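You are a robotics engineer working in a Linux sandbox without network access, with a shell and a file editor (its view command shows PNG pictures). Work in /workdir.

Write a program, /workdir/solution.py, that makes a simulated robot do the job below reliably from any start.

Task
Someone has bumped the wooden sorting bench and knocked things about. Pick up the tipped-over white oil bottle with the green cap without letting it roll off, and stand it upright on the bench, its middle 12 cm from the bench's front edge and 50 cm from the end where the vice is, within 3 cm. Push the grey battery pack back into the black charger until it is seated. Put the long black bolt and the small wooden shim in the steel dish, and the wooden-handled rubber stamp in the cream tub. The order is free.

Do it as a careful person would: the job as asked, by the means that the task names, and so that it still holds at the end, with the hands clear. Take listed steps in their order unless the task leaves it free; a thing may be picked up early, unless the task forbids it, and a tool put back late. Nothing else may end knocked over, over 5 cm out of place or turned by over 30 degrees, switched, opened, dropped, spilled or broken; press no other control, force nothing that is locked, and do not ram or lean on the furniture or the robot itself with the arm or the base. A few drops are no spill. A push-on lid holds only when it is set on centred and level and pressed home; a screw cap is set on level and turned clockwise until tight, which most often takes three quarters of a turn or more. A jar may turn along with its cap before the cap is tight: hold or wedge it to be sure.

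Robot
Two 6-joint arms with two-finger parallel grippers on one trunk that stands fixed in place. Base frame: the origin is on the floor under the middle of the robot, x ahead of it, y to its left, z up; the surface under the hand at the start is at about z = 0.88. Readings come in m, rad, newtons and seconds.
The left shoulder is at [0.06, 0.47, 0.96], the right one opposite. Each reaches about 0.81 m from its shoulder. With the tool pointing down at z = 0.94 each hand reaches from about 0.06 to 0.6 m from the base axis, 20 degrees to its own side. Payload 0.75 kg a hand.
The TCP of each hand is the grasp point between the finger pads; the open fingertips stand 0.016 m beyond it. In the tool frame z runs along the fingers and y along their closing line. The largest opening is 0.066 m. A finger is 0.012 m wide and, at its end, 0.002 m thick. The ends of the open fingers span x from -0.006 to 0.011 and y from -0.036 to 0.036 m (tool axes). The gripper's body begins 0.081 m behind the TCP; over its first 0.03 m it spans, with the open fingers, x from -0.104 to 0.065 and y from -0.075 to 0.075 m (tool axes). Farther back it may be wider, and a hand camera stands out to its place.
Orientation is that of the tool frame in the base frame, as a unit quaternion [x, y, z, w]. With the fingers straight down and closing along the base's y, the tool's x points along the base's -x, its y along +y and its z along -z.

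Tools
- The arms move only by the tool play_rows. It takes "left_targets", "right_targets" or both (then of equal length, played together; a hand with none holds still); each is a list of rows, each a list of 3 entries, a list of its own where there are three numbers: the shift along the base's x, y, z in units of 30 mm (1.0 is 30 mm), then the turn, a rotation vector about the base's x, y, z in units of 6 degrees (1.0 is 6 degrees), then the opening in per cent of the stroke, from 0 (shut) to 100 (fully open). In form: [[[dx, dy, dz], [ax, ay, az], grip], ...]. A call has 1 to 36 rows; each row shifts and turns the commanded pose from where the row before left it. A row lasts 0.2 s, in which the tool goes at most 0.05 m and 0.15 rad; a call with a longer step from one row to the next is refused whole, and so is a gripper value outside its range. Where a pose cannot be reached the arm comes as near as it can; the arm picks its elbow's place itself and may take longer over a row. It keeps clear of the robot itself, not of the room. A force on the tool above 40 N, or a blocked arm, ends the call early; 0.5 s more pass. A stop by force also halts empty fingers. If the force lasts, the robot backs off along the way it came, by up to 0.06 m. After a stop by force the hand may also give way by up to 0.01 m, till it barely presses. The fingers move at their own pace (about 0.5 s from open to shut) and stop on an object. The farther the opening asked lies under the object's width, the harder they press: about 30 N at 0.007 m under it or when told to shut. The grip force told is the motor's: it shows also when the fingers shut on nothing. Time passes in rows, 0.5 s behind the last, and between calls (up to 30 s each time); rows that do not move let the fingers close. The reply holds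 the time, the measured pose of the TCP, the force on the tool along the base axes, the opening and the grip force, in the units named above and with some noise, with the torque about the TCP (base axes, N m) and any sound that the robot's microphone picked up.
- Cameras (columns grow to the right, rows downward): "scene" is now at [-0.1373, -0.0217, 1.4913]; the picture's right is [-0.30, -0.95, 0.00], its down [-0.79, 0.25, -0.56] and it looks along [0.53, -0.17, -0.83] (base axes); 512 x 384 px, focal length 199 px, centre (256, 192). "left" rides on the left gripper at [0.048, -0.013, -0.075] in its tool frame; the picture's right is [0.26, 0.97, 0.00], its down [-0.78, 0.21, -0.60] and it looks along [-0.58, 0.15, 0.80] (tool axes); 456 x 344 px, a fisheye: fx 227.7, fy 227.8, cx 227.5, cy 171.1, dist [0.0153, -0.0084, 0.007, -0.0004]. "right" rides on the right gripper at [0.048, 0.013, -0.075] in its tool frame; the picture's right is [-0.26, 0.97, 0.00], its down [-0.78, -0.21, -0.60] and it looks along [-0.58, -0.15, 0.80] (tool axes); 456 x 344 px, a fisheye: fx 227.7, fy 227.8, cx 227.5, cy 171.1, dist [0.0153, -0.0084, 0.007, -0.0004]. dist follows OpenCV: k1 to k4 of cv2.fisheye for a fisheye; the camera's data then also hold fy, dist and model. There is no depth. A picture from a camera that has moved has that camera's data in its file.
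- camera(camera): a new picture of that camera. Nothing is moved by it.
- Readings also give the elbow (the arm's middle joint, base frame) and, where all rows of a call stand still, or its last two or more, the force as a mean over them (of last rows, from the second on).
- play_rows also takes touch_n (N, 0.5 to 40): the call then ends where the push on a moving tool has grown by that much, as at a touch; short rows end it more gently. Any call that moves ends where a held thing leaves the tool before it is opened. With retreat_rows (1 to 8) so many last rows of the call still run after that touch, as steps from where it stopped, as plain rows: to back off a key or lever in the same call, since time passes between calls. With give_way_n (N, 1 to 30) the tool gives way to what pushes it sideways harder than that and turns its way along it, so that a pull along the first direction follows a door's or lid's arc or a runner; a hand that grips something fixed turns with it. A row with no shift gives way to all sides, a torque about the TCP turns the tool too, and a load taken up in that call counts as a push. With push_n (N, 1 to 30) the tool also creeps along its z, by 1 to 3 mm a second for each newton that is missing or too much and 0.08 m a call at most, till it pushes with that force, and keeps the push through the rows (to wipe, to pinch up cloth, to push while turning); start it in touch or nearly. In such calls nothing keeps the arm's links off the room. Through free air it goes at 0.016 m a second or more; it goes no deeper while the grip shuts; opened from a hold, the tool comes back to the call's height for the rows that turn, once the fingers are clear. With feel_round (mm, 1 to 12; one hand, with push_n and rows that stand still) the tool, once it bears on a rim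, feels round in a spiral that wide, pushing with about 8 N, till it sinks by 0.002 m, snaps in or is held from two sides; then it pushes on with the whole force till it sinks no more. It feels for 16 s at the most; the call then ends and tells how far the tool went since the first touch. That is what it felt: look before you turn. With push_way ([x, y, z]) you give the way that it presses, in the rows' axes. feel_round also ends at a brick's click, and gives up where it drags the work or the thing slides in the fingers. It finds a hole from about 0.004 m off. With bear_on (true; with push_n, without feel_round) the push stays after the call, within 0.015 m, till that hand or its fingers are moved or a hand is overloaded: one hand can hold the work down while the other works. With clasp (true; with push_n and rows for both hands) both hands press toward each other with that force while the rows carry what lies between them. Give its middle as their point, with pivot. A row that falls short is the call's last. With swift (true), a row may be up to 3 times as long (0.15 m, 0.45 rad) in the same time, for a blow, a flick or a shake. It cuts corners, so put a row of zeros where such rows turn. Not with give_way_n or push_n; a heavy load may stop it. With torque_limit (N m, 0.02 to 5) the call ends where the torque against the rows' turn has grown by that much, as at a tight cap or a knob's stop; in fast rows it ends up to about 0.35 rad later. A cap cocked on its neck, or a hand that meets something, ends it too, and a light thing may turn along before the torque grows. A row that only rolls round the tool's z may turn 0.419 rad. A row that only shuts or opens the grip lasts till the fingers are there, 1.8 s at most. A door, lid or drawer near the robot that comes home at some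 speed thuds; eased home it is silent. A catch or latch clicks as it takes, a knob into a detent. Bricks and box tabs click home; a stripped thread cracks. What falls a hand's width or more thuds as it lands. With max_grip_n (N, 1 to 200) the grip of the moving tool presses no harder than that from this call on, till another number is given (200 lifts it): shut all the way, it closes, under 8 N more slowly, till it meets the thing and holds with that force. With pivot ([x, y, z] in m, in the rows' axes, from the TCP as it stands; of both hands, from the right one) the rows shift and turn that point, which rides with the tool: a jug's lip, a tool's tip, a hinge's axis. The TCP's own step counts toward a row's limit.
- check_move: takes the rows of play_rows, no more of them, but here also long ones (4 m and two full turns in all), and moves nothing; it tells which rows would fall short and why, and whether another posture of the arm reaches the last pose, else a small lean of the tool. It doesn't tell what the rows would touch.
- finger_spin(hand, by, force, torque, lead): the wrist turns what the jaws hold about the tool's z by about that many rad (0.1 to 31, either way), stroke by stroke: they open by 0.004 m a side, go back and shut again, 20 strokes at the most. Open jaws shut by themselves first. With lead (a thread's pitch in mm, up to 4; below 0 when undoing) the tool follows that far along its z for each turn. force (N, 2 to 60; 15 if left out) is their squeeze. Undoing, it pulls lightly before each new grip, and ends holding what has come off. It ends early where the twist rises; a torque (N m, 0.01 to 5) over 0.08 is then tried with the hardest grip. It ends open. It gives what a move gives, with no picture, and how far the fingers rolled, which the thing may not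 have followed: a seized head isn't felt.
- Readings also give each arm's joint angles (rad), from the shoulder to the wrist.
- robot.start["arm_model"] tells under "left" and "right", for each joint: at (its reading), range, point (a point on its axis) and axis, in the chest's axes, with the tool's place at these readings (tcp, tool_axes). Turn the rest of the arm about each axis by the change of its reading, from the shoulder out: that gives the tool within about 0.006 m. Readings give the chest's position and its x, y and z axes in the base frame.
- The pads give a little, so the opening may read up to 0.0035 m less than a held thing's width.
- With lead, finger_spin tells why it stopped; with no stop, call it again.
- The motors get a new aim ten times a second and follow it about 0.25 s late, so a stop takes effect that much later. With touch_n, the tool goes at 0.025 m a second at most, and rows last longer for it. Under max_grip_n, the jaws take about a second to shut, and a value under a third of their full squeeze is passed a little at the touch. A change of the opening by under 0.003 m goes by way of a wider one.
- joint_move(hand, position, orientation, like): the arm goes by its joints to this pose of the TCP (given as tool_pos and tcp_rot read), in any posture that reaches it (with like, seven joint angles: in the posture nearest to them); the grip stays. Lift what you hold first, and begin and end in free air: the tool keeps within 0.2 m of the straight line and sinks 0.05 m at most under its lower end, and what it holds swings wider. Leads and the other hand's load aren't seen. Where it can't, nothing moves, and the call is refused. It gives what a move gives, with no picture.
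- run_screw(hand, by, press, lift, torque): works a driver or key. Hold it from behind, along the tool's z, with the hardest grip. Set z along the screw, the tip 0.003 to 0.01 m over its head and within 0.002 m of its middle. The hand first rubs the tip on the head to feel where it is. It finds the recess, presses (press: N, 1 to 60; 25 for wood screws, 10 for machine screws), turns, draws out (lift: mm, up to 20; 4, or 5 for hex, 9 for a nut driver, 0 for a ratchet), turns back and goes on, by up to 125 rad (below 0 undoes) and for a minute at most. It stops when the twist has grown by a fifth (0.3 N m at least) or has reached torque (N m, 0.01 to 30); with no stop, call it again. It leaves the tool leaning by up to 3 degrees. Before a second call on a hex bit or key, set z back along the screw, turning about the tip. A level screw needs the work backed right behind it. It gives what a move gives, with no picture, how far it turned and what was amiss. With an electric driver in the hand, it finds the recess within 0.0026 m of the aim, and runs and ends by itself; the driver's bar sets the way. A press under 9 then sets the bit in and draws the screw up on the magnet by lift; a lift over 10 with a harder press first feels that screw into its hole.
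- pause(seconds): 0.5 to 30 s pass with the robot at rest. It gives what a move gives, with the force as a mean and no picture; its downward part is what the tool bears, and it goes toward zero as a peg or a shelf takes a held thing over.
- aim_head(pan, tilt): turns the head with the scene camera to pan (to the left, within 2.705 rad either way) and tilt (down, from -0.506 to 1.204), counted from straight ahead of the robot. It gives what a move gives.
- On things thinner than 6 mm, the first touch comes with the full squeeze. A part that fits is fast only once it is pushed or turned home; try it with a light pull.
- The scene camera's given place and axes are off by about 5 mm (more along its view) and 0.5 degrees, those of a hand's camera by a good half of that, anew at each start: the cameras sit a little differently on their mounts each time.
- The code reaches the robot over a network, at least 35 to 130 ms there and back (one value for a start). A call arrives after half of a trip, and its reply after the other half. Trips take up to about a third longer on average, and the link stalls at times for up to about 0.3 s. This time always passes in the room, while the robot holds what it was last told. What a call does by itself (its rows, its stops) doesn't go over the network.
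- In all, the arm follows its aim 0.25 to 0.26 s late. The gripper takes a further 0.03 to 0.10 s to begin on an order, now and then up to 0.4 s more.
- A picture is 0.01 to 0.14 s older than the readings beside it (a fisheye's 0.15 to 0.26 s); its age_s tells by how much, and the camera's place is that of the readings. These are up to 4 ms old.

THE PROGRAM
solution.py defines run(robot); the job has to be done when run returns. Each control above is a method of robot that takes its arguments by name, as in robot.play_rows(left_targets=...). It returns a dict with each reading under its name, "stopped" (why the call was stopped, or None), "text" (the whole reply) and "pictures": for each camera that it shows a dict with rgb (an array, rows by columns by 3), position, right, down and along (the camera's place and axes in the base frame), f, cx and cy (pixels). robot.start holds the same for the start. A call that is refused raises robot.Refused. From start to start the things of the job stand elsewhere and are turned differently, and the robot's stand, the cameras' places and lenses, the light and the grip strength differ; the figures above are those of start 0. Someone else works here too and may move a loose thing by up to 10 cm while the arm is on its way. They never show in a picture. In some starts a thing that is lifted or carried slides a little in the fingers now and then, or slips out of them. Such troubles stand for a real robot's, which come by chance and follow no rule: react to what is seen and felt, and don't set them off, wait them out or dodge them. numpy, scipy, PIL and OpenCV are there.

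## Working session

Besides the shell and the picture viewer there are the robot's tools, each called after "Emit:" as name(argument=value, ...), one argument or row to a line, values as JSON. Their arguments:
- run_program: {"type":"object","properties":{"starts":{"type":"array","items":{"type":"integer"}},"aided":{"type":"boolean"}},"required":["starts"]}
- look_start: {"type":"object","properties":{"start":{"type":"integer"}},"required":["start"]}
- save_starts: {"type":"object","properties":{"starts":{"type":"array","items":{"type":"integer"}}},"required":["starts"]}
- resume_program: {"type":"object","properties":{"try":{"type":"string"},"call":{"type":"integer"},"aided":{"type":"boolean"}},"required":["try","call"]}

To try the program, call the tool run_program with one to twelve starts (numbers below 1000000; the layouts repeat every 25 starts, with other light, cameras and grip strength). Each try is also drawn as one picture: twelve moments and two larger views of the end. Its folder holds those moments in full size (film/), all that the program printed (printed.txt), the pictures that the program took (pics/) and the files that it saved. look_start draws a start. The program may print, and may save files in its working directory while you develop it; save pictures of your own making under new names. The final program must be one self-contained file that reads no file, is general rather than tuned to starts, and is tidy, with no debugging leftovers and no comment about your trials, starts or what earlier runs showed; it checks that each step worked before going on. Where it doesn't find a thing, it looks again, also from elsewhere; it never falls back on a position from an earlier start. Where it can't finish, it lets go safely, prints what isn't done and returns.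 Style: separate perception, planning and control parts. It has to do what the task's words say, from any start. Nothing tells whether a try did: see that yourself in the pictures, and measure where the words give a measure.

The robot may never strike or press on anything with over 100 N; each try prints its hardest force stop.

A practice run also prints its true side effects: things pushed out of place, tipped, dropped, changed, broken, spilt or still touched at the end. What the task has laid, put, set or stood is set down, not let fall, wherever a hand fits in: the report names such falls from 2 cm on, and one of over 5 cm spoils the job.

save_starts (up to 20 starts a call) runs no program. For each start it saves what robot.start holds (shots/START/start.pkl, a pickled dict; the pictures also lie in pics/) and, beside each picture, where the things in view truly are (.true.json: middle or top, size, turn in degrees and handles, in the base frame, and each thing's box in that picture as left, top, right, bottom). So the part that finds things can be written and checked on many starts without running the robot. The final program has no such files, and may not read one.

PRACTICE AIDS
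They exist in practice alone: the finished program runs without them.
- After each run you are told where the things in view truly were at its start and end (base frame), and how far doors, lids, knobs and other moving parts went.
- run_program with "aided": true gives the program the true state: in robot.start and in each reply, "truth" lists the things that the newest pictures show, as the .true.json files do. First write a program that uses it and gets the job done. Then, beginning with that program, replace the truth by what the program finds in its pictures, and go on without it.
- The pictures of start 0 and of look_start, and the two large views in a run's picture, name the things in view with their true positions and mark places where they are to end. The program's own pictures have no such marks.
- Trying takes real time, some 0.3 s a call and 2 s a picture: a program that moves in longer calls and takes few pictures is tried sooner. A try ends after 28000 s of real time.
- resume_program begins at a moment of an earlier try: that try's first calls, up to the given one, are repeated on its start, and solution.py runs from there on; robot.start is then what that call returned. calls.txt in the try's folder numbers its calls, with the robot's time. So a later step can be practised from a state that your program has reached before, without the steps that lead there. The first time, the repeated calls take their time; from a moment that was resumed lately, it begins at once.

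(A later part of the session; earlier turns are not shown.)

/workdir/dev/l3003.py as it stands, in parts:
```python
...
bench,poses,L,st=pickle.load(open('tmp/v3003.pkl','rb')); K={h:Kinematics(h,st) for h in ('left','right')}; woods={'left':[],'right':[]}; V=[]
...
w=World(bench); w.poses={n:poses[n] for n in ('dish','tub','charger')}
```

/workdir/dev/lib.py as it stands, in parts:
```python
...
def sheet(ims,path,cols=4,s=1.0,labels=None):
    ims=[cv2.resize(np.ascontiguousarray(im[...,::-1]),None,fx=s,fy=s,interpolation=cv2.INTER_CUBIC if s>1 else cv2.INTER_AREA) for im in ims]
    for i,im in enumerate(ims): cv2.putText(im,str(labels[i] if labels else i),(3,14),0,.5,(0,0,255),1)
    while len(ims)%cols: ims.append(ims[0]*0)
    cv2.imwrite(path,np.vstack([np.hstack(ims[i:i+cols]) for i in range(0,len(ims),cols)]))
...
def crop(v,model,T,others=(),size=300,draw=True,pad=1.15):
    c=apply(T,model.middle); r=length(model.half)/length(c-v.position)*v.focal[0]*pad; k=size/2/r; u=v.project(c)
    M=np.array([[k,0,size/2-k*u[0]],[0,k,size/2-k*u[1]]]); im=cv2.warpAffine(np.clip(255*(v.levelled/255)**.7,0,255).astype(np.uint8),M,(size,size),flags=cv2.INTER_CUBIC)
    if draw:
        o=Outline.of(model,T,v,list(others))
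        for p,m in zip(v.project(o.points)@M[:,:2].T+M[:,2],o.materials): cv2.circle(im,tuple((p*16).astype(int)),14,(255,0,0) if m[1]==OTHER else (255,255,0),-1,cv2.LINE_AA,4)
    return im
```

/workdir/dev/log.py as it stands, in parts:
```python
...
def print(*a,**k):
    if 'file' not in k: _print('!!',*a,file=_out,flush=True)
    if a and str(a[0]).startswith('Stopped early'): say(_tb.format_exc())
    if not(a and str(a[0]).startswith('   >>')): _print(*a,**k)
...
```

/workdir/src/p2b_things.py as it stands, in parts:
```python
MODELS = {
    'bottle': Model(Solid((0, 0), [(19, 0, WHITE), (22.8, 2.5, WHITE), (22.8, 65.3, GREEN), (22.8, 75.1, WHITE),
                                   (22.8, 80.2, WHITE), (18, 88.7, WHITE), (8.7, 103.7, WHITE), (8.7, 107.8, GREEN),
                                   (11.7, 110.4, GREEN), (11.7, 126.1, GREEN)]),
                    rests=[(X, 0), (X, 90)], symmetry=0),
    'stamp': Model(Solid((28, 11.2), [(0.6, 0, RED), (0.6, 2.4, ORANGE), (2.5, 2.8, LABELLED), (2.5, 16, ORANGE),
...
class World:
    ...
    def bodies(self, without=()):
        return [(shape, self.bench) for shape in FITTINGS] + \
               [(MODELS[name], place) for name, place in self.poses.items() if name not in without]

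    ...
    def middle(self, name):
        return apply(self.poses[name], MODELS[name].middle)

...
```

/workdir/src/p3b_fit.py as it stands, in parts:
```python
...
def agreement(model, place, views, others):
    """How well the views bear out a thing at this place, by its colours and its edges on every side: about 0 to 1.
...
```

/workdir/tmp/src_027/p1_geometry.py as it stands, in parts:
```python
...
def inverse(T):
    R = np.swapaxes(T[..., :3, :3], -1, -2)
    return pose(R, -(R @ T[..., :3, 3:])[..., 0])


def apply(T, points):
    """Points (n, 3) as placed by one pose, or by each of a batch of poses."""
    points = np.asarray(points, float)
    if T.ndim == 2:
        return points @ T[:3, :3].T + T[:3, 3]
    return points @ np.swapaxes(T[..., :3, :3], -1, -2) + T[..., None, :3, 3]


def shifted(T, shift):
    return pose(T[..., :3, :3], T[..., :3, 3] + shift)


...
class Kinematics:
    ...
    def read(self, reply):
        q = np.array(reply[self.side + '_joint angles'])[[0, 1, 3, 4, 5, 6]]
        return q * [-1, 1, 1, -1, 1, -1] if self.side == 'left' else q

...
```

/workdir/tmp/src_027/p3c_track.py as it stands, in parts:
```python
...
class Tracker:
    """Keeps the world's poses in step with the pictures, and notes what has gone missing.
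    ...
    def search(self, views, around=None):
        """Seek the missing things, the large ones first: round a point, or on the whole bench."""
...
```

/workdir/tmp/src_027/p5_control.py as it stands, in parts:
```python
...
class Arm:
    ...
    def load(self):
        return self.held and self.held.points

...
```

```bash
cd /workdir; cat src/p5_control.py; sed -n 1,290p src/p6_job.py
```

```text
# ======================================================================================
# Control
# ======================================================================================


class Setback(Exception):
    """A step cannot go on as planned; the message tells what was seen or felt."""


class Arm:
    """Moves one arm along paths of joint readings, works its fingers and takes its pictures.

    Friction leaves each joint a dead band round its aim, and weight shifts that band. The arm leads each joint by
    half the band in the way that it is to turn, takes the lead back on arrival and learns the rest from the readings.
    """

    ROW_SHIFT, ROW_TURN, ROWS_PER_CALL = 0.03, np.radians(6), 36
    STRETCHED = 0.8

    def __init__(self, robot, side):
        self.robot, self.side = robot, side
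        self.kin = Kinematics(side, robot.start)
        self.lens = Camera(robot.start['pictures'][side], np.eye(4))
        self.woods = []
        self.opening, self.held = MAX_GAP, None
        self.correction, self.snaps = np.zeros(6), 0
        self._note(robot.start)
        self.aim, self.aim_known = self.q.copy(), np.ones(6, bool)

    def _note(self, reply):
        self.reply = reply
        self.q = self.kin.read(reply)
        self.gap = max(reply[self.side + '_finger_gap'], 0.0)
        self.snaps += any(line.startswith('heard') and ('snap' in line or 'click' in line)
                          for line in reply['text'].splitlines())

    @property
    def tool(self):
        """Where the tool is, by the readings and the latest picture."""
        return nudged(self.kin.tool(self.q), self.correction)

    @property
    def load(self):
        return self.held and self.held.points

    def posture(self, goal):
        return self.kin.joints(nudged(goal, -self.correction), LONGEST_REACH)

    def _aim_for(self, q, lead):
        """The aim that leaves the joints at q; lead is 1 for one that turns up, -1 down and 0 for one at rest."""
        elbow, wrist, tool = self.kin.links(q)
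        out, forearm, lever = length((wrist + tool[:3, 3])[:2] / 2), unit(wrist - elbow), np.cross(UP, tool[:3, Z])
        sag = [0, 3.19 * out - 0.12, 0.37, 0.51 * lever @ forearm,
               0.31 * lever @ unit(np.cross(forearm, tool[:3, Z])), 0]
        return q + np.radians(lead * [0.14, 0.32 + 1.6 * out, 0.49, 0.13, 0.21, 0.24] - sag)

    def play(self, steps):
        """Play steps of the commanded pose; returns why the robot stopped, or None."""
        grip = float(np.clip(100 * self.opening / MAX_GAP, 0, 100))
        rows = [[(s[:3] / self.ROW_SHIFT).tolist(), (s[3:] / self.ROW_TURN).tolist(), grip] for s in steps]
        for i in range(0, len(rows), self.ROWS_PER_CALL):
            try:
                self._note(self.robot.play_rows(**{self.side + '_targets': rows[i:i + self.ROWS_PER_CALL]}))
                trouble = self.reply['stopped']
            except self.robot.Refused as refusal:
                trouble = str(refusal)
            if trouble:
                self.aim, self.aim_known = self.q.copy(), np.zeros(6, bool)
                return trouble
        return None

    def _timed(self, path, pace):
        """The path cut into rows that start and end gently and go at most pace each."""
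        places = self.kin.nominal(path)
        steps = difference(places[1:], places[:-1])
        cost = np.max([length(steps[:, :3]), 0.3 * length(steps[:, 3:]), 0.4 * np.abs(np.diff(path[:, 2]))], 0)
        way = np.r_[0, np.cumsum(cost + 1e-9)]
        count = int(way[-1] / pace) + 1
        speed = np.r_[1, np.full(count, 2), 1] if count > 1 else np.ones(1)
        marks = np.r_[0, np.cumsum(speed)] / speed.sum() * way[-1]
        return np.stack([np.interp(marks, way, joint) for joint in path.T], -1)

    def _drive(self, path, pace):
        """Play a path once; returns why the robot stopped, or None, and the joints' leads at the end."""
        path = self._timed(np.vstack([self.q, path]), pace)
        lead, aims = np.zeros(6), [self.aim]
        for a, b in zip(path, path[1:]):
            lead = np.clip(lead + (b - a) / 0.001, -1, 1)
            aim = self._aim_for(b, lead)
            step = difference(self.kin.nominal(aim), self.kin.nominal(aims[-1]))
            parts = int(max(length(step[:3]) / 0.045, length(step[3:]) / 0.135)) + 1
            aims += list(np.linspace(aims[-1], aim, parts + 1)[1:])
        self.aim = self._aim_for(path[-1], np.zeros(6))
        places = self.kin.nominal(np.array(aims + aims[-1:] * 2 + [self.aim]))
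        return self.play(difference(places[1:], places[:-1])), lead

    def follow(self, path, pace=0.012, contact=False):
        """Go along a path of joint readings. With contact the arm is expected to be held up on the way.

        In a nearly straight arm the shoulder's friction alone reads as a force that stops it, so there it goes on.
        """
        path, start = np.asarray(path), self.q
        if not np.isfinite(path).all():
            raise Setback('the arm cannot reach there')
        for _ in range(4):
            stopped, lead = self._drive(path, pace)
            if not stopped or 'force on the tool' not in stopped or self.q[2] > self.STRETCHED:
                break
            path = path[min(np.argmin(length(path - self.q)) + 1, len(path) - 1):]
        if stopped:
            raise Setback('the arm stopped: ' + stopped)
        if not contact:
            miss, driven = self.q - path[-1], np.abs(lead) > 0.99
            trust = np.where(self.aim_known & (np.abs(miss) < 0.015), 0.5, 1.0)
            self.aim = self.aim + miss * trust * driven
            self.aim_known |= driven & (np.ptp(np.vstack([start, path]), axis=0) > 0.03)

    def step_to(self, goal, point=Gripper.PAD, contact=False):
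        """One small move to a pose, minding a point of the tool most.

        The shoulder sticks hardest, so the other joints do it wherever that leans the tool only a little.
        """
        offset, weights = pose(p=point), np.array([1 / 0.3 / MM] * 3 + [1 / 0.01] * 3)
        miss = difference(goal @ offset, self.tool @ offset)
        here = self.kin.tool(self.q) @ offset
        slope = difference(self.kin.tool(self.q + 1e-5 * np.eye(6)) @ offset, here).T / 1e-5
        step = np.linalg.lstsq(slope * weights[:, None] * [1, 0, 1, 1, 1, 1], miss * weights, rcond=1e-6)[0]
        goal_q = self.q + step if length(miss[3:] - slope[3:] @ step) < 0.02 else self.posture(goal)
        if not self.kin.freedom(goal_q) > -0.08:
            raise Setback('the arm cannot reach there')
        self.follow([goal_q], contact=contact)

    def settle(self, goal, point=Gripper.PAD, tolerance=1.0 * MM, tries=4):
        """Close in on a nearby pose until a point of the tool is within the tolerance."""
        former = np.inf
        for _ in range(tries):
            miss = difference(goal @ pose(p=point), self.tool @ pose(p=point))
            if length(miss[:3]) < tolerance and length(miss[3:]) < 0.025:
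                return
            if length(miss[:3]) > max(0.011, 0.7 * former):
                self.relax()
                raise Setback('something holds the hand up')
            former = length(miss[:3])
            self.step_to(goal, point)

    def sink_to(self, goal):
        """Come down the last bit to a pose, aiming a little deeper while friction holds the arm above it."""
        deeper = 0.0
        for _ in range(3):
            self.step_to(shifted(goal, -deeper * UP), contact=True)
            short = (self.tool - goal)[Z, 3]
            if short < 1.2 * MM:
                return
            deeper += min(short, 3.5 * MM)

    def relax(self):
        """Stop pushing, and stay where the arm is."""
        self.follow([self.q], contact=True)

    def set_opening(self, opening):
        opening = min(opening, MAX_GAP)
        if abs(opening - self.opening) > MM:
            self.opening = opening
            self.play(np.zeros((1, 6)))

    def picture(self):
        picture = self.robot.camera(camera=self.side)['pictures'][self.side]
        view = View(picture, self.kin, self.q, self.gap, self.woods)
        self.woods.append(view.wood_rgb)
        return view
# ======================================================================================
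# The job
# ======================================================================================

BENCH_MIDDLE = np.array([0.25, -0.5, 0])


def upright(world, name):
    """Whether a box is on its base, if perhaps propped up by its cord."""
    return world.poses[name][Z, Z] > 0.8


class Task:
    """Bringing one thing to where it belongs; target names the thing that takes it, if there is one."""

    LOOKS_AT_TARGET, MAY_RELAY = 2, True

    def __init__(self, text, name, target=None):
        self.text, self.name, self.target = text, name, target
        self.tries = 0

    def ready(self, world):
        return all(name in world.poses for name in (self.name, self.target) if name)

    def complete(self, world):
        return self.ready(world) and self.done(world)

    def perform(self, worker, arm, plan):
        worker.pick(arm, plan)
        worker.set_down(arm, self.goals, self.target)


class PutIn(Task):
    def goals(self, world):
        return goals_inside(world, self.name, self.target)

    def done(self, world):
        return world.holder(self.name, world.poses[self.name]) == self.target


class Stand(Task):
    SPOT = np.array([0.12, -0.50, 0])

    def goals(self, world):
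        return goals_standing(world, self.name, apply(world.bench, self.SPOT))

    def done(self, world):
        off = world.middle(self.name) - apply(world.bench, self.SPOT)
        return world.poses[self.name][Z, Z] > 0.99 and length(off[:2]) < 0.023


class Roll(Task):
    """Rolling the charger over, which was found lying on its side at place.

    It is never lifted: its cord would twist it in the fingers, and the battery's latch does not bear its weight.
    It settles by itself, so it is sought afresh.
    """

    MAY_RELAY = False

    def __init__(self, text, name, place):
        super().__init__(text, name)
        self.place = place

    def perform(self, worker, arm, plan):
        worker.roll(arm, plan, self.goals(worker.world))
        worker.seek_afresh(self.name)


class SetRight(Roll):
    def goals(self, world):
        return goals_righted(world, self.name, self.place)

    def done(self, world):
        return upright(world, self.name)


class LayBack(Roll):
    def goals(self, world):
        return goals_laid_back(world, self.name, self.place)

    def done(self, world):
        offs = [difference(world.poses[self.name] @ point, self.place @ point)
                for point in pose(p=[0 * UP, 0.024 * UP])]
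        return all(length(off[:3]) < 0.04 and length(off[3:]) < 0.42 for off in offs)


class Seat(Task):
    LOOKS_AT_TARGET = 3
    snapped = False

    def ready(self, world):
        return super().ready(world) and upright(world, self.target)

    def goals(self, world):
        return goals_seated(world, self.target)

    def perform(self, worker, arm, plan):
        self.snapped = False
        worker.pick(arm, plan)
        self.snapped = worker.seat(arm, self.goals, self.target)

    def done(self, world):
        """The pictures must show it seated; once the latch has been heard, they need not be so exact."""
        place = inverse(world.poses[self.target]) @ world.poses[self.name]
        aside, above = (10 * MM, 6 * MM) if self.snapped else (5 * MM, 2.5 * MM)
        return place[Z, Z] > 0.97 and length(place[:2, 3] - SEAT[:2]) < aside and place[Z, 3] < SEAT[Z] + above


class Agenda:
    """The tasks of the job. A charger found on its side is set on its base for the battery, and then laid back."""

    def __init__(self):
        self.seat, self.righting = Seat('the battery seated in the charger', 'battery', 'charger'), None
        self.tasks = [PutIn('the bolt in the dish', 'bolt', 'dish'), PutIn('the shim in the dish', 'shim', 'dish'),
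                      PutIn('the stamp in the tub', 'stamp', 'tub'), self.seat,
                      Stand('the bottle upright at its place', 'bottle')]

    def things(self):
        return list(dict.fromkeys(name for task in self.tasks for name in (task.name, task.target) if name))

    def revise(self, tracker):
        world = tracker.world
        if self.righting is None and 'charger' in world.poses and not upright(world, 'charger'):
            self.righting = SetRight('the charger on its base', 'charger', world.poses['charger'])
            self.tasks.append(self.righting)
        if self.righting and self.seat.complete(world):
            tracker.join('loaded charger', 'charger', 'battery')
            self.tasks = [task for task in self.tasks if task not in (self.seat, self.righting)]
            self.tasks.append(LayBack('the charger laid back as it was found', 'loaded charger', self.righting.place))


class Worker:
    """Looks, plans and moves, step by step, and checks each step before the next."""

    GOOD_PLAN, MOST_TRIES, MOST_STEPS = 4.5, 8, 45

    def __init__(self, robot):
        self.robot, self.rng = robot, np.random.default_rng(1)
        self.arms = {side: Arm(robot, side) for side in ('left', 'right')}
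        self.kinematics = [arm.kin for arm in self.arms.values()]
        self.calibration = Calibration(self.kinematics)
        self.world = self.tracker = None

    # Moving about

    def floor(self):
        """How high to keep over the bench: missing things may stand anywhere."""
        return max([MODELS[name].tallest for name in self.world.lost], default=0.0)

    def travel(self, arm, q, floor=0.0):
        path, room = route(self.world, arm.kin, arm.q, q, arm.gap, arm.load, max(floor, self.floor()))
        if room < 3 * MM:
            raise Setback('there is no free way')
        arm.correction = np.zeros(6)
        arm.follow(path, 0.022 if arm.held else 0.035)

    def rise(self, arm, height, way=UP):
        arm.follow(raised(arm.kin, arm.q, np.linspace(0, height, 6)[1:], way))

    def descend(self, arm, goal, short, way=UP):
        """From above a pose of the tool, come down until it is a little short of it."""
        height = max((arm.tool - goal)[:3, 3] @ way, short)
        path = raised(arm.kin, arm.posture(goal), np.linspace(height, short, 6), way)
        arm.follow(path, 0.01)

    def park(self, arm):
        rest = arm.kin.joints(pose(attitude(0.9 * arm.kin.sign, 0), [0.2, 0.66 * arm.kin.sign, 1.16]))
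        if np.abs(arm.q - rest).max() > 0.2:
            if self.world:
                self.travel(arm, rest, 0.13)
            else:
                arm.follow(np.linspace(arm.q, rest, 20), 0.04)

    def employ(self, side):
        """An arm to work with; the other one gets out of the way."""
        self.park(self.arms['left' if side == 'right' else 'right'])
        return self.arms[side]

    # Looking

    def look(self, arm, focus=None):
        view = arm.picture()
        if arm.held:
            arm.held = fit_held(arm.held, view, self.world.bodies())
            view.hide(arm.load)
        self.calibration.register(view)
        arm.correction = difference(view.tool, arm.kin.tool(arm.q))
        self.tracker.watch(view, focus)
        return view

    def tour(self, arm, postures, floor, look):
        """Pictures from those of the postures that the arm gets to."""
        views = []
        for q in postures:
            try:
                self.travel(arm, q, floor)
                views.append(look(arm))
            except Setback as setback:
                self.check_hold(arm)
                print(f'A look is left out: {setback}.')
        return views

    def sweep(self, look):
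        """Pictures of the whole bench with both hands."""
        views = []
        for side, count in (('left', 9), ('right', 11)):
            arm = self.employ(side)
            arm.set_opening(MAX_GAP)
            views += self.tour(arm, survey_postures(self.world, arm, count, self.rng), 0.12, look)
        return views

    def survey(self, names):
        """Find the bench, calibrate the arms and find the things."""
        for arm in self.arms.values():
            self.park(arm)
        for pan, tilt in ((-0.05, 0.8), (0.15, 0.9), (-0.25, 0.7)):
            self.robot.aim_head(pan=pan, tilt=tilt)
            rough = rough_bench(self.robot.camera(camera='scene')['pictures']['scene'])
            if rough is not None:
                break
        else:
            raise Setback('the bench is not in sight')
        self.world, views = World(rough), []
        for _ in range(3):
            views += self.sweep(Arm.picture)
            bench = measure_bench(views, rough) if self.calibration.solve(views) > 0.6 else None
            if bench is not None:
                break
        else:
            raise Setback('the edges of the bench cannot be measured')
        self.world = World(bench)
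        self.world.lost = dict.fromkeys(names, apply(bench, BENCH_MIDDLE))
        self.tracker = Tracker(self.world)
        self.tracker.search(views)

    def nearest_arm(self, point):
        busy = [arm for arm in self.arms.values() if arm.held]
        return busy[0] if busy else self.employ(min(self.kinematics, key=lambda kin: length(kin.shoulder - point)).side)

    def seek(self):
        """Find what is missing: first round where it was, then, with free hands, on the whole bench."""
        for name in list(self.world.lost):
            if name in self.world.lost:
                around = self.world.lost[name] * [1, 1, 0] + BENCH_Z * UP
                arm = self.nearest_arm(around)
                if not arm.held:
                    arm.set_opening(MAX_GAP)
                postures = lookouts(self.world, arm, around + disc(0.1, 0.033), name, 4, self.floor(), self.rng)
                views = self.tour(arm, postures, 0.0, self.look)
                if views:
                    self.tracker.search(views, around)
        if any(arm.held for arm in self.arms.values()):
            return
        for _ in range(2):
            if self.world.lost:
                self.tracker.search(self.sweep(self.look))
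        self.world.lost.clear()

    def seek_afresh(self, name):
        self.tracker.lose(name, self.world.middle(name))
        self.seek()

    def look_at(self, arm, name, count, focus=None):
        """Pictures of a thing from close by and from several sides."""
        points = apply(self.world.poses[name], thinned(MODELS[name].hull, 0.025))
        postures = lookouts(self.world, arm, points, name, count, 0.03, self.rng)
        return self.tour(arm, postures, 0.03, lambda arm: self.look(arm, focus))

    def inspect(self, arm, name, count=2):
        """Measure a thing with an empty hand's camera."""
        arm.set_opening(MAX_GAP)
        views = self.look_at(arm, name, count)
        if views and name in self.world.poses:
            self.tracker.confirm(name, views)
        self.check_world()

    def check_world(self):
        if self.world.lost:
            raise Setback('the ' + ' and the '.join(self.world.lost) + ' is not where it was')

    def check_hold(self, arm):
        if arm.held and arm.gap < 0.3 * arm.held.width:
            name = arm.held.name
            self.tracker.lose(name, apply(arm.tool, arm.load.mean(0)))
            arm.held = None
            raise Setback(f'the {name} is no longer between the fingers')

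    # Handling
```

```bash
cd /workdir; sed -n 291,600p src/p6_job.py
```

```text
    def grip(self, arm, plan):
        name, planned = plan.held.name, self.world.poses[plan.held.name]

        def grasp():
            self.look(arm, name)
            self.check_world()
            if MODELS[name].apart(planned, self.world.poses[name]) > 5 * MM:
                raise Setback(f'the {name} has moved')
            return self.world.poses[name] @ inverse(plan.held.place)

        arm.set_opening(plan.opening)
        goal = planned @ inverse(plan.held.place)
        way = way_out(goal)
        self.travel(arm, raised(arm.kin, arm.kin.joints(goal), HOVER, way))
        self.descend(arm, grasp(), 4 * MM, way)
        goal = grasp()
        arm.settle(shifted(goal, 3 * MM * way), tolerance=1.5 * MM)
        arm.sink_to(goal)
        arm.set_opening(0.0)
        if not max(plan.held.width - 5 * MM, MM) < arm.gap < plan.held.width + 3 * MM:
            gap = arm.gap
            arm.set_opening(plan.opening)
            raise Setback(f'the fingers shut to {gap / MM:.0f} mm on the {name}')
        off = difference(inverse(arm.tool) @ self.world.poses[name], plan.held.place)
        arm.held = replace(plan.held, place=nudged(plan.held.place, off * [1, 0, 1, 0, 0, 0]))
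        self.tracker.forget(name)

    def pick(self, arm, plan):
        self.grip(arm, plan)
        self.rise(arm, 0.022)
        self.look(arm)

    def roll(self, arm, plan, goals):
        """Take a thing to its goal without lifting it off the bench."""
        self.grip(arm, plan)
        try:
            held = arm.held
            path = arm.posture(goals.tools(held, arm.tool @ held.place, plan.goal))
            if arm.kin.freedom(path).min() < -0.08 or \
                    self.world.room(arm.kin, path, arm.gap).min() < -Gripper.BODY_MARGIN:
                raise Setback(f'there is no room to roll the {held.name}')
            arm.follow(path[:-1], 0.006, contact=True)
            arm.set_opening(held.width + RELEASE_MARGIN / 2)
            arm.follow(path[-1:], 0.006, contact=True)
        finally:
            self.release(arm, HOVER)

    def carry(self, arm, make_goals, target):
        """Bring the held thing over the best of its goals as the pictures now show them; returns goals and pose."""
        near, target_shown = None, target is None
        for _ in range(10):
            self.check_hold(arm)
            self.seek()
            if target and target not in self.world.poses:
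                raise Setback(f'the {target} is not found')
            goals = make_goals(self.world)
            plan = plan_release(self.world, arm.kin, arm.held, goals, near=near)
            if plan is None:
                raise Setback(f'there is no way to put the {arm.held.name} there')
            near = arm.kin.joints(plan.goal @ inverse(arm.held.place))
            above = raised(arm.kin, near, goals.rise, goals.way(plan.goal))
            off = difference(arm.kin.tool(above), arm.tool)
            if length(off[:3]) < 0.008 and length(off[3:]) < 0.08:
                return goals, plan.goal
            self.travel(arm, above)
            known = self.world.poses.get(target)
            self.look(arm, target)
            if not target_shown and self.world.poses.get(target, 0) is known:
                self.look_at(arm, target, 1, target)
            target_shown = True
        raise Setback('the hand does not come to rest over the place')

    def release(self, arm, height, way=UP):
        self.check_hold(arm)
        held, arm.held = arm.held, None
        self.tracker.note(held.name, arm.tool @ held.place)
        arm.set_opening(max(held.width, arm.gap) + RELEASE_MARGIN)
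        if abs(arm.tool[Z, Y]) > 0.6:  # one finger is under the thing
            self.rise(arm, 0.04, -arm.tool[:3, Z])
        self.rise(arm, max(height, HOVER), way)

    def set_down(self, arm, make_goals, target=None):
        for _ in range(3):
            goals, place = self.carry(arm, make_goals, target)
            held, goal, way = arm.held, place @ inverse(arm.held.place), goals.way(place)
            self.descend(arm, goal, 4 * MM, way)
            if not target:
                self.look(arm)
            if MODELS[held.name].apart(held.place, arm.held.place) < 4 * MM:
                break
            self.rise(arm, goals.rise, way)
        else:
            raise Setback(f'the {held.name} keeps shifting in the fingers')
        arm.settle(shifted(goal, 3 * MM * UP), tolerance=2 * MM)
        arm.step_to(shifted(goal, -MM * UP), contact=True)
        self.release(arm, goals.rise, way)
        if not target:
            self.tracker.note(held.name, place)

    def enter_socket(self, arm, charger, seat):
        """Try the held thing's foot on the socket, each time at the likeliest place left, until it goes in.

        Returns the tool's pose for the seat, or None if something has gone out of place and has to be sought first.
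        """
        offsets = disc(7 * MM, 0.5 * MM)
        chances = np.exp(-length(offsets) / (2 * MM))
        for misses in range(6):
            self.look(arm, charger)
            self.check_hold(arm)
            if self.world.lost:
                return None
            if misses and arm.held.doubtful:
                raise Setback(f'the {arm.held.name} does not sit in the fingers as it should')
            if apply(inverse(arm.held.place), Gripper.PAD)[Z] > 2 * MODELS[arm.held.name].half[Z] + MM:
                raise Setback(f'the {arm.held.name} has slid to the fingertips')
            socket, foot = self.world.poses[charger] @ seat, arm.held.place[:3, 3]

            def over(height):
                spot = offsets[np.argmax(chances)] + (SOCKET_DEPTH + height) * UP
                return socket @ pose(p=spot) @ inverse(arm.held.place)

            arm.settle(over(4 * MM), foot, 0.7 * MM)
            arm.step_to(over(-2 * MM), foot, contact=True)
            touched = apply(inverse(socket) @ arm.tool, foot)
            for depth in (7 * MM, 12 * MM):
                arm.step_to(over(-depth), foot, contact=True)
            landed = apply(inverse(socket) @ arm.tool, foot)
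            if landed[Z] < SOCKET_DEPTH - 6 * MM:
                return socket @ pose(p=landed * [1, 1, 0]) @ inverse(arm.held.place)
            arm.follow([arm.posture(over(7 * MM))], 0.005)
            for tried in (touched, landed):
                chances *= 1 - 0.55 * np.exp(-(length(offsets - tried * [1, 1, 0]) / (1.4 * MM)) ** 2)
        raise Setback('the socket is not felt where it is seen')

    def push_home(self, arm, goal, way):
        """Push on past a goal, harder each time, until something snaps; returns whether it did."""
        snaps = arm.snaps
        for beyond in (-7, 4, 12, 20, 30):
            arm.follow([arm.posture(shifted(goal, -beyond * MM * way))], 0.006, contact=True)
            if beyond > 0 and arm.snaps > snaps:
                break
        arm.relax()
        return arm.snaps > snaps

    def seat(self, arm, make_goals, charger):
        """Put the held thing into the socket and let go; returns whether it was heard to snap in."""
        pushes = 0
        for _ in range(5):
            goals, place = self.carry(arm, make_goals, charger)
            way = goals.way(place)
            self.descend(arm, place @ inverse(arm.held.place), SOCKET_DEPTH + 7 * MM, way)
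            goal = self.enter_socket(arm, charger, inverse(self.world.poses[charger]) @ place)
            snapped = goal is not None and self.push_home(arm, goal, way)
            pushes += goal is not None
            if not snapped and pushes == 3:
                self.look(arm)
            height = max((arm.tool @ arm.held.place - place)[:3, 3] @ way, 0)
            if snapped or pushes == 3 and height < 3 * MM and not arm.held.doubtful:
                self.release(arm, HOVER, way)
                return snapped
            self.rise(arm, max(goals.rise - height, 0.01), way)
        raise Setback(f'the {arm.held.name} does not snap in')

    # Choosing and doing the tasks

    def plan(self, task):
        """The best way to do a task, and whether it only leads to a spot from which to take the thing up again."""
        goals = task.goals(self.world)
        if not len(goals.costs):
            return None, False
        direct = plan_transfer(self.world, self.kinematics, task.name, goals)
        if direct and direct.cost < self.GOOD_PLAN or not task.MAY_RELAY:
            return direct, False
        bound = direct.cost - 2 if direct else np.inf
        relay = plan_relay(self.world, self.kinematics, task.name, goals, bound, self.rng)
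        return relay or direct, relay is not None

    def choose(self, tasks):
        """The first task with a good plan, or else the one with the best."""
        best = None, None, None
        for task in tasks:
            plan, relay = self.plan(task)
            if plan and (best[1] is None or plan.cost < best[1].cost):
                best = task, plan, relay
            if plan and (plan.cost < self.GOOD_PLAN or tight_only(self.world, plan)):
                return task, plan, relay
        return best

    def attempt(self, task, plan, relay):
        arm = self.employ(plan.kin.side)
        if task.target and not relay:
            self.inspect(arm, task.target, task.LOOKS_AT_TARGET)
        self.inspect(arm, task.name)
        if task.done(self.world):
            return
        plan, relay = self.plan(task)
        if plan is None:
            raise Setback('no grasp leads there')
        arm = self.employ(plan.kin.side)
        if relay:
            self.pick(arm, plan)
            self.set_down(arm, lambda world: goals_near(world, task.name, plan.goal))
        else:
            task.perform(self, arm, plan)
            if task.name in self.world.poses:
                self.inspect(arm, task.name)

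    def lift_clear(self, arm):
        low = BENCH_Z + 0.11 - arm.tool[Z, 3]
        if low > 0.01:
            self.rise(arm, min(low, HOVER), UP if arm.held else way_out(arm.tool))

    def put_aside(self, arm):
        """Set what is held on a free spot; failing that, lower it onto what lies below and let go."""
        name, here = arm.held.name, arm.tool[:3, 3]
        try:
            self.set_down(arm, lambda world: goals_free(world, name, here, 0 if MODELS[name].slender else 2))
        except Setback:
            self.check_hold(arm)
            if arm.held:
                path = raised(arm.kin, arm.q, np.arange(0, -0.3, -3 * MM))
                free = self.world.room(arm.kin, np.nan_to_num(path), arm.gap, arm.load) > 0
                arm.follow(path[:max(np.argmin(free & (arm.kin.freedom(path) > -0.08)), 1)], contact=True)
                self.release(arm, HOVER)

    def free_hands(self):
        """Lift the hands clear and put down what they hold."""
        for arm in self.arms.values():
            for _ in range(3):
                try:
                    self.check_hold(arm)
                    self.lift_clear(arm)
                    if arm.held:
                        self.put_aside(arm)
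                    break
                except Setback as setback:
                    print(f'While freeing the {arm.side} hand: {setback}.')

    def step(self, agenda):
        """Find what is missing and make one attempt at a task; returns whether there was one to make."""
        if any(arm.held for arm in self.arms.values()):
            raise Setback('a hand is not free yet')
        self.seek()
        agenda.revise(self.tracker)
        left = [task for task in agenda.tasks if task.ready(self.world) and not task.done(self.world)]
        task, plan, relay = self.choose([task for task in left if task.tries < self.MOST_TRIES])
        if task:
            task.tries += 1
            self.attempt(task, plan, relay)
        return task is not None

    def work(self, agenda):
        self.survey(agenda.things())
        last_looks = 1
        for _ in range(self.MOST_STEPS):
            try:
                if not self.step(agenda):
                    unseen = [name for name in agenda.things() if name not in self.world.poses]
                    if not (unseen and last_looks):
                        return
                    last_looks -= 1
                    self.world.lost = dict.fromkeys(unseen, apply(self.world.bench, BENCH_MIDDLE))
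            except Setback as setback:
                print(f'Starting the step afresh: {setback}.')
                self.free_hands()

    def withdraw(self):
        self.free_hands()
        for arm in self.arms.values():
            try:
                self.park(arm)
            except Setback as setback:
                print(f'The {arm.side} hand stays where it is: {setback}.')


def run(robot):
    worker, agenda = Worker(robot), Agenda()
    try:
        worker.work(agenda)
    except Exception as trouble:
        print(f'Stopped early: {trouble!r}.')
    worker.withdraw()
    for task in agenda.tasks:
        if not (worker.world and task.complete(worker.world)):
            print(f'Not done: {task.text}.')
```

```bash
cd /workdir; cat dev/t_f.py; echo ------; cat dev/l3003.py; echo ------; cat dev/t_e.py; echo -----; cat dev/lib.py; echo -----; cat dev/log.py; echo ----; cat dev/plain.py
```

```text
exec(open('/workdir/dev/l3003.py').read().replace('v3003','v3006'))
T=Tracker(w); P=pickle.load(open('tmp/boltP.pkl','rb')); c=w.middle('dish'); m=MODELS['bolt']
w.lost={'bolt':c}; T.last_seen['bolt']=shifted(P,[.03,-.02,0]); t=time.time(); T.search(V[39:43],c)
print((w.middle('bolt')-c)*1e3,w.holder('bolt',w.poses['bolt']),agreement(m,w.poses['bolt'],V[39:43],w.bodies(['bolt'])),time.time()-t)
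for yaw in (0,1,2,4):
    T.note('bolt',pose(turn(Z,yaw),[c[0]+.01,c[1],BENCH_Z+.02])@m.rests[0]); t=time.time(); T.confirm('bolt',V[37:39]); print('confirm','bolt' in w.poses and (w.middle('bolt')-c)*1e3,time.time()-t)
------
exec(open('/workdir/dev/lib.py').read()); use('p0','p1','p2','p3','p4')
bench,poses,L,st=pickle.load(open('tmp/v3003.pkl','rb')); K={h:Kinematics(h,st) for h in ('left','right')}; woods={'left':[],'right':[]}; V=[]
for side,q,gap,rgb,P,err in L[:int(os.environ.get('N',125))]:
    K[side].error=err; v=View(dict(st['pictures'][side],rgb=rgb),K[side],q,gap,woods[side]); woods[side].append(v.wood_rgb); v.pose=P; V.append(v)
w=World(bench); w.poses={n:poses[n] for n in ('dish','tub','charger')}
------
exec(open('/workdir/dev/lib.py').read()); use('p0','p1','p2','p3','p4'); exec(open('dev/plain.py').read())
D,K,V=plain_views('027_start3006','028_start3006')
pickle.dump((D['bench'],D['poses'],[(v.kin.side,v.q,v.gap,v.rgb,v.pose,v.kin.error) for v in V],D['start']),open('tmp/v3006.pkl','wb'))
w=World(D['bench']); w.poses={n:D['poses'][n] for n in ('dish','tub','charger')}; m=MODELS['bolt']; vs=V[37:45]
c=w.middle('dish'); seeds=[pose(turn(Z,y),[*(c+o)[:2],BENCH_Z+.014])@m.rests[0] for o in disc(.045,.008) for y in np.radians(np.arange(0,360,15))]
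seeds=[s for s in seeds if w.distance(apply(s,m.hull)).min()>-.002]
seeds.sort(key=lambda s:-sum(resemblance(m,s,v) for v in vs))
sc,P=identified(m,seeds[:10],vs,w.bodies(),LOOSE); print(sc,(apply(P,m.middle)-c)*1e3,P[2,2],[round(agreement(m,P,[v],w.bodies()),2) for v in vs])
for v in vs:
    pts,mat,size,share=visible_faces(m,P,v,w.bodies())
    if len(pts): print(np.median(log_colour(sample(v.levelled,v.project(pts))),0),'like %.2f share %.2f'%(v.likeness(v.project(pts),mat)@size/size.sum(),share))
sheet([crop(v,m,P,w.bodies(),size=250,pad=1.5,draw=d) for d in (0,1) for v in [vs[i] for i in (0,2,3,5,6)]],'tmp/s.png',cols=5)
pickle.dump(P,open('tmp/boltP.pkl','wb'))
-----
import sys,pickle,time,glob,os
os.chdir('/workdir')
import numpy as np, cv2
np.set_printoptions(precision=2,suppress=True,linewidth=220)
def loadrun(run):
    D=pickle.load(open((glob.glob(f'/workdir/runs/{run}/log.pkl') or glob.glob(f'/workdir/runs/{run}*/log.pkl'))[0],'rb'))
    if 'wood_colour' in globals(): D['woods']={s:[wood_colour(l['rgb'][:170].reshape(-1,3)[::2]) for l in D['log'] if l['kind']=='pic' and l['side']==s][:7] for s in ('left','right')}
    return D
def sheet(ims,path,cols=4,s=1.0,labels=None):
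    ims=[cv2.resize(np.ascontiguousarray(im[...,::-1]),None,fx=s,fy=s,interpolation=cv2.INTER_CUBIC if s>1 else cv2.INTER_AREA) for im in ims]
    for i,im in enumerate(ims): cv2.putText(im,str(labels[i] if labels else i),(3,14),0,.5,(0,0,255),1)
    while len(ims)%cols: ims.append(ims[0]*0)
    cv2.imwrite(path,np.vstack([np.hstack(ims[i:i+cols]) for i in range(0,len(ims),cols)]))
def use(*names):
    for n in names:
        for f in sorted(glob.glob(f'/workdir/src/{n}*.py')): exec(compile(open(f).read(),f,'exec'),globals())
def views_of(D):
    st=D['start']; K={h:Kinematics(h,st) for h in ('right','left')}; V=[]; woods={'left':[],'right':[]}
    for l in D['log']:
        if l['kind']!='pic': continue
        K[l['side']].error=l['error']
        v=View(dict(st['pictures'][l['side']],rgb=l['rgb']),K[l['side']],l['q'],l['gap'],woods[l['side']] if len(woods[l['side']])>=5 or 'woods' not in D else D['woods'][l['side']]); woods[l['side']].append(v.wood_rgb); v.pose=l['pose']; v.log=l; V.append(v)
    return K,V
def wire(im,v,T,s,col=(0,255,0),k=1):
    lo,hi=s.middle-s.half,s.middle+s.half; C=np.c_[tuple(grid(*zip(lo,hi)))]
    for a in range(8):
        for b in range(a):
            if bin(a^b).count('1')==1:
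                P=apply(T,np.linspace(C[a],C[b],30)); P=P[v.local(P)[:,2]>0.02]
                if len(P)>1: cv2.polylines(im,[((v.project(P)+.5)*k).astype(np.int32)],False,col,1,cv2.LINE_AA)

def crop(v,model,T,others=(),size=300,draw=True,pad=1.15):
    c=apply(T,model.middle); r=length(model.half)/length(c-v.position)*v.focal[0]*pad; k=size/2/r; u=v.project(c)
    M=np.array([[k,0,size/2-k*u[0]],[0,k,size/2-k*u[1]]]); im=cv2.warpAffine(np.clip(255*(v.levelled/255)**.7,0,255).astype(np.uint8),M,(size,size),flags=cv2.INTER_CUBIC)
    if draw:
        o=Outline.of(model,T,v,list(others))
        for p,m in zip(v.project(o.points)@M[:,:2].T+M[:,2],o.materials): cv2.circle(im,tuple((p*16).astype(int)),14,(255,0,0) if m[1]==OTHER else (255,255,0),-1,cv2.LINE_AA,4)
    return im
-----
import pickle as _pickle, time as _time, traceback as _tb
LOG=[]; VIEWS=[]; TRUTH={}; _out=open('trace.txt','w'); _T0=_time.time(); CALLS=[0]
def say(*a):
    print(*a,file=_out,flush=True)
class _Robot:
    def __init__(s,r): s._r=r; s.t=0
    def __getattr__(s,k):
        f=getattr(s._r,k)
        if k in('start','Refused'): return f
        def g(**kw):
            r=f(**kw); CALLS[0]+=1; s.t=r.get('t',s.t)
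            if 'truth' in r and k=='camera': TRUTH.update({t['name']:t for t in r['truth']}); s.truth=r['truth']
            extra=[l for l in r['text'].split('\n') if l and not any(l.startswith(p) for p in('t:','left_','right_','chest','head','left j','right j'))] if k!='camera' else []
            extra=[e[:60] for e in extra if not e.startswith(('stops so far','stopped in'))]
            if r.get('stopped') or extra: say('   <%d %s> %s | %s'%(CALLS[0],k,r.get('stopped'),extra))
            return r
        return g
def _wrap():
    f0=Arm.follow; p0=Arm.picture
    def follow(self,path,*a,**k):
        b=dict(kind='follow',side=self.side,q0=self.q.copy(),aim0=self.aim.copy(),path=np.atleast_2d(path).copy(),k=k,held=self.held and self.held.name)
        try: return f0(self,path,*a,**k)
        finally:
            b.update(q=self.q.copy(),aim=self.aim.copy(),call=CALLS[0],reply={k:v for k,v in self.reply.items() if k not in('pictures','text','arm_model','truth')}); LOG.append(b)
    def picture(self):
        v=p0(self); VIEWS.append(v); LOG.append(dict(kind='pic',side=self.side,q=v.q.copy(),gap=v.gap,rgb=v.rgb,t=self.reply['t'],call=CALLS[0],truth=getattr(self.robot,'truth',None),held0=self.held and (self.held.name,self.held.place,self.held.width))); return v
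    Arm.follow=follow; Arm.picture=picture
    def traced(cls,name,show=None):
        f=getattr(cls,name)
        def g(self,*a,**k):
            say('[%d t=%.0f] %s'%(CALLS[0],RB.t,name),*[x for x in a if isinstance(x,str)],*[x.side for x in a if isinstance(x,Arm)])
            r=f(self,*a,**k)
            if show: show(self,r,*a)
            return r
        setattr(cls,name,g)
    for n in('survey','inspect','grip','roll','carry','release','free_hands','seat','put_aside','push_home'): traced(Worker,n)
    st0=Arm.step_to
    def step_to(self,goal,point=Gripper.PAD,contact=False):
        st0(self,goal,point,contact); w=WORKER.world
        if contact and self.held and point is not Gripper.PAD and 'charger' in w.poses: say('   probe',((apply(inverse(w.poses['charger'])@self.tool,point)-SEAT)*1e3).round(1))
    Arm.step_to=step_to
    def plan(self,r,task):
        p,relay=r
        if p:
            a=self.world.poses[task.name]@inverse(p.held.place); b=p.goal@inverse(p.held.place)
            say('   plan',task.name,p.kin.side,'RELAY'*relay,'cost %.1f tilt %.0f %.0f q2 %.2f %.2f open %.0f'%(p.cost,np.degrees(np.arccos(-a[2,2])),np.degrees(np.arccos(-b[2,2])),p.kin.joints(a)[2],p.kin.joints(b)[2],p.opening*1e3))
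        else: say('   plan',task.name,'NONE')
    traced(Worker,'plan',plan)
    l0=Worker.look
    def look(self,arm,focus=None):
        before=dict(self.world.poses); h=arm.held; v=l0(self,arm,focus); L=[l for l in LOG if l['kind']=='pic'][-1]
        L.update(poses=dict(self.world.poses),focus=focus,held=arm.held and (arm.held.name,arm.held.place,arm.held.width))
        s='   look #%d corr %s'%(len(VIEWS)-1,(arm.correction*1e3).round(1))
        for n,p in before.items():
            if n not in self.world.poses: s+=' LOST '+n
            elif self.world.poses[n] is not p: s+=' %s %.1f (%.2f)'%(n,MODELS[n].apart(p,self.world.poses[n])*1e3,agreement(MODELS[n],self.world.poses[n],[v],self.world.bodies([n])))
            elif n==focus: s+=' %s unchanged'%n
        say(s); return v
    Worker.look=look
    h0=fit_held
    def fh(held,view,others):
        r=h0(held,view,others); m=pose(p=MODELS[held.name].middle); say('   held',held.name,'score %.2f'%agreement(MODELS[held.name],view.tool@r.place,[view],others),'' if r.place is held.place else ('SLID',(difference(r.place@m,held.place@m)*1e3).round(1).tolist()),'gap %.1f'%(view.gap*1e3)); return r
    globals()['fit_held']=fh
    c0=Tracker.confirm
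    def confirm(self,name,views):
        p=self.world.poses[name]; c0(self,name,views); w=self.world
        say('   confirm',name,'LOST' if name in w.lost else '%.1f mm score %.2f'%(MODELS[name].apart(p,w.poses[name])*1e3,agreement(MODELS[name],w.poses[name],views,w.bodies([name]))))
    Tracker.confirm=confirm
    s0=Tracker.search
    def search(self,views,around=None):
        lost=list(self.world.lost); s0(self,views,around); w=self.world
        say('   search',len(views),around is None,{n:None if n in w.lost else (w.middle(n).round(3).tolist(),round(agreement(MODELS[n],w.poses[n],best_views(MODELS[n],w.poses[n],views,w.bodies([n]),7),w.bodies([n])),2)) for n in lost})
    Tracker.search=search
    w0=Worker.__init__
    def init(self,robot): w0(self,robot); globals()['WORKER']=self
    Worker.__init__=init
np.set_printoptions(suppress=True,linewidth=200)
_wrap(); _run=run; _print=print
def print(*a,**k):
    if 'file' not in k: _print('!!',*a,file=_out,flush=True)
    if a and str(a[0]).startswith('Stopped early'): say(_tb.format_exc())
    if not(a and str(a[0]).startswith('   >>')): _print(*a,**k)
def run(robot):
    global RB
    RB=_Robot(robot)
    try: _run(RB)
    except BaseException: say(_tb.format_exc()); raise
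    finally:
        for l,v in zip([l for l in LOG if l['kind']=='pic'],VIEWS): l['pose']=v.pose; l['error']=v.kin.error
        say('calls',CALLS[0],'pics',len(VIEWS),'real %.0f'%(_time.time()-_T0),'t',RB.t)
        _pickle.dump(dict(start=robot.start,log=LOG,TT=TRUTH,bench=WORKER.world and WORKER.world.bench,poses=WORKER.world and WORKER.world.poses),open('log.pkl','wb'))
----
# views of a run without a log, from its pics folder; the start comes from a logged run of the same start
import json
def plain_views(run,logged,gaps={}):
    D=loadrun(logged); st=D['start']; K={h:Kinematics(h,st) for h in ('left','right')}; woods={'left':[],'right':[]}; V=[]
    F=sorted(f for f in glob.glob(f'runs/{run}/pics/*.png') if 'scene' not in f and '/000_' not in f)
    Q=[]
    for f in F:
        side=f[:-4].split('_')[-1]; j=json.load(open(f[:-3]+'json')); k=K[side]
        Q.append((side,k.joints(given_pose(j)@inverse(k.mount)),dict(j,rgb=cv2.imread(f)[...,::-1].copy())))
    def make(i):
        side,q,p=Q[i]; v=View(p,K[side],q,gaps.get(i,MAX_GAP),woods[side]); woods[side].append(v.wood_rgb); return v
    V=[make(i) for i in range(20)]; C=Calibration(K.values()); C.solve(V)
    for i in range(20,len(Q)): v=make(i); C.register(v); V.append(v)
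    return D,K,V
```

```bash
cd /workdir; cat > dev/t_g.py <<'EOF'
exec(open('/workdir/dev/l3003.py').read().replace('v3003','v3006'))
T=Tracker(w); P=pickle.load(open('tmp/boltP.pkl','rb')); c=w.middle('dish'); m=MODELS['bolt']
w.lost={'bolt':c}; T.last_seen['bolt']=shifted(P,[.03,-.02,0]); t=time.time(); T.search(V[39:43],c)
F=w.poses['bolt']; print(F, [round(agreement(m,F,[v],w.bodies(['bolt'])),2) for v in V[39:43]], apply(inverse(w.bench),w.middle('bolt')))
sheet([crop(v,m,F,w.bodies(['bolt']),size=300,pad=2.5,draw=d) for d in (0,1) for v in V[39:43]],'tmp/s.png',cols=4)
EOF
N=46 python3 dev/t_g.py
```

```text
[[-0.64  0.04  0.77  0.75]
 [ 0.77  0.04  0.64 -0.2 ]
 [-0.    1.   -0.06  0.89]
 [ 0.    0.    0.    1.  ]] [0.0, 0.68, 0.71, 0.68] [ 0.45 -0.63  0.  ]
```

View /workdir/tmp/s.png

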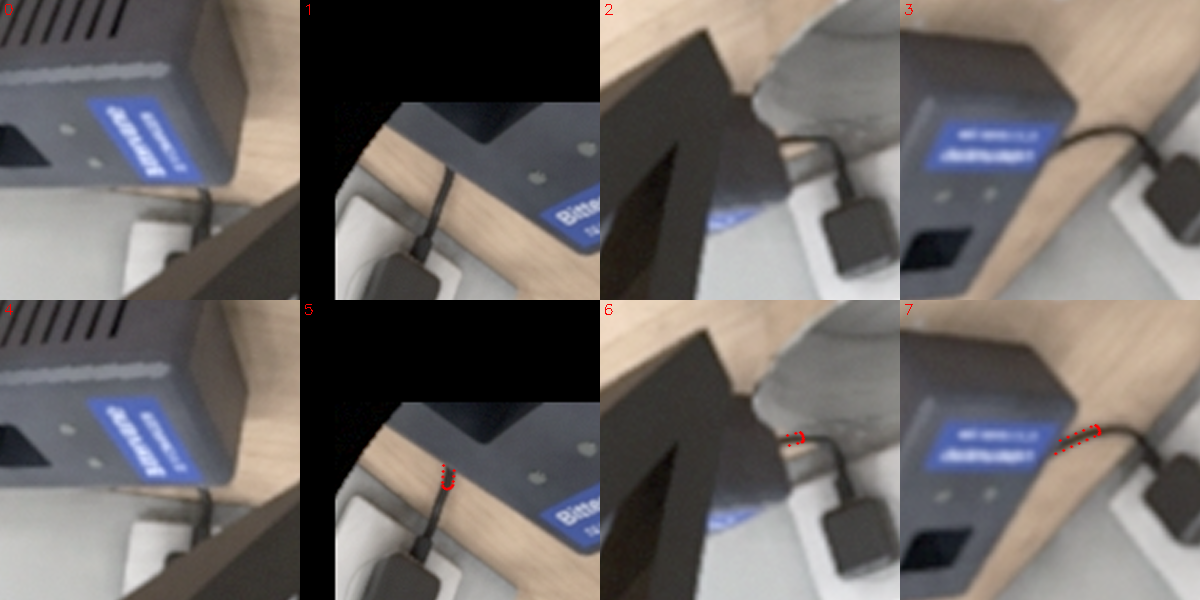

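```bash
cd /workdir; cat dev/t_a.py; echo ----; cat dev/t_d.py; echo ----; cat dev/t_true.py; echo; ls runs | tail -50 | tr '\n' ' '; ls tmp/*.pkl; cat runs/027_start3003/printed.txt; df -h . | tail -1
```

```text
exec(open('/workdir/dev/l3003.py').read())
T=Tracker(w); w.lost={'stamp':np.array([.55,.11,.9])}; T.last_seen['stamp']=poses['stamp']
T.search(V[51:55],np.array([.55,.11,.88])); m=MODELS['stamp']; P=w.poses.get('stamp'); print( w.middle('stamp')*1e3)
idx=[51,52,53,54,57,60,80,61]
print([(i,round(agreement(m,P,[V[i]],[]),2)) for i in idx], agreement(m,P,V[51:55],[]))
for vs in (V[83:87],V[87:91],V[91:111]):
    w.poses.pop('stamp',None); w.poses.pop('battery',None)
    w.lost={'stamp':np.array([.55,.11,.9]),'battery':np.array([.55,.11,.9])}; T.last_seen['battery']=poses['battery']; T.last_seen['stamp']=P
    t=time.time(); T.search(vs,np.array([.55,.11,.88]) if len(vs)<10 else None)
    print({n:(w.middle(n).round(3),round(agreement(MODELS[n],w.poses[n],vs,w.bodies([n])),2),w.poses[n][2,:3]) for n in ('stamp','battery') if n in w.poses},time.time()-t)
----
exec(open('/workdir/dev/l3003.py').read())
P=pickle.load(open('tmp/stampP.pkl','rb')); T=Tracker(w); vs=V[83:91]
w.lost={'stamp':np.array([.55,.11,.9]),'battery':np.array([.55,.11,.9])}; T.last_seen['battery']=poses['battery']; T.last_seen['stamp']=P
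T.search(vs,np.array([.55,.11,.88])); m=MODELS['battery']; B=w.poses['battery']; print(B,[round(agreement(m,B,[v],w.bodies(['battery'])),2) for v in vs])
sheet([crop(v,m,B,w.bodies(['battery']),size=250,pad=1.5) for v in vs],'tmp/s.png',cols=4)
for v in vs:
    pts,mat,size,share=visible_faces(m,B,v,w.bodies(['battery']),2000); loc=apply(inverse(B),pts); c=log_colour(sample(v.levelled,v.project(pts))); lk=v.likeness(v.project(pts),mat); s=''
    for nm,k in (('stem',(loc[:,2]>.001)&(loc[:,2]<.0235)),('low',(loc[:,2]>.024)&(mat==BLACK)),('grey',mat==GREY),('plate',mat==PLATE)):
        k=k&(size>np.median(size)*.5)
        if k.sum()>5: s+=' %s %s %.2f'%(nm,np.median(c[k],0),lk[k]@size[k]/size[k].sum())
    print(s)
----
# in-hand truth vs estimate: python3 dev/t_true.py run from to
exec(open('/workdir/dev/lib.py').read()); use('p0','p1','p2','p3','p4')
D=loadrun(sys.argv[1]); P=[l for l in D['log'] if l['kind']=='pic']
TN=dict(battery='spare battery pack',charger='battery charger',bottle='silicone oil bottle',stamp='rubber stamp',shim='wooden shim',bolt='roller bolt')
for i in range(int(sys.argv[2]),int(sys.argv[3])+1):
    l=P[i]; K,(v,)=views_of(dict(D,log=[l])); T={t['name']:t for t in l['truth']}; s=str(i)
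    poses=dict(l.get('poses',{}))
    if l.get('held'): poses[l['held'][0]]=v.tool@l['held'][1]
    for n in sys.argv[4].split(','):
        if TN[n] in T and n in poses:
            t=T[TN[n]]; s+='  %s true-est %s tilt %s/%.0f yaw %s/%.0f'%(n,((np.array(t['centre'])-apply(poses[n],MODELS[n].middle))*1e3).round(0),t.get('tilt'),np.degrees(np.arccos(poses[n][2,2])),t.get('yaw'),np.degrees(np.arctan2(poses[n][1,0],poses[n][0,0])))
    print(s)

022_start135 022_start154 022_start160 022_start54 023_start200 023_start201 023_start202 023_start203 023_start204 023_start205 023_start206 023_start207 023_start208 023_start210 024_start209 024_start211 024_start212 024_start213 024_start214 024_start215 024_start229 024_start235 025_start216 025_start217 025_start218 025_start219 025_start220 025_start221 025_start222 025_start254 026_start1001 026_start1002 026_start1003 026_start1005 026_start1006 026_start223 026_start224 026_start260 027_start3000 027_start3001 027_start3002 027_start3003 027_start3004 027_start3005 027_start3006 027_start3007 028_start3003 028_start3004 028_start3005 028_start3006 tmp/boltP.pkl
tmp/colours.pkl
tmp/shape_battery.pkl
tmp/shape_bolt.pkl
tmp/shape_bottle.pkl
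tmp/shape_charger.pkl
tmp/shape_dish.pkl
tmp/shape_shim.pkl
tmp/shape_stamp.pkl
tmp/shape_tub.pkl
tmp/stampP.pkl
tmp/v3003.pkl
tmp/v3006.pkl
Starting the step afresh: the shim is not where it was.
Starting the step afresh: the arm stopped: stopped in row 17 (left hand): the held thing left the tool; the commanded pose is now the measured one.
While freeing the left hand: the stamp is no longer between the fingers.
Starting the step afresh: the battery is no longer between the fingers.
Starting the step afresh: the arm stopped: stopped in row 18 (right hand): the held thing left the tool; the commanded pose is now the measured one.
While freeing the right hand: the bottle is no longer between the fingers.
Not done: the stamp in the tub.
Not done: the battery seated in the charger.
/dev/vda        252G  6.9G   75G   9% /
```

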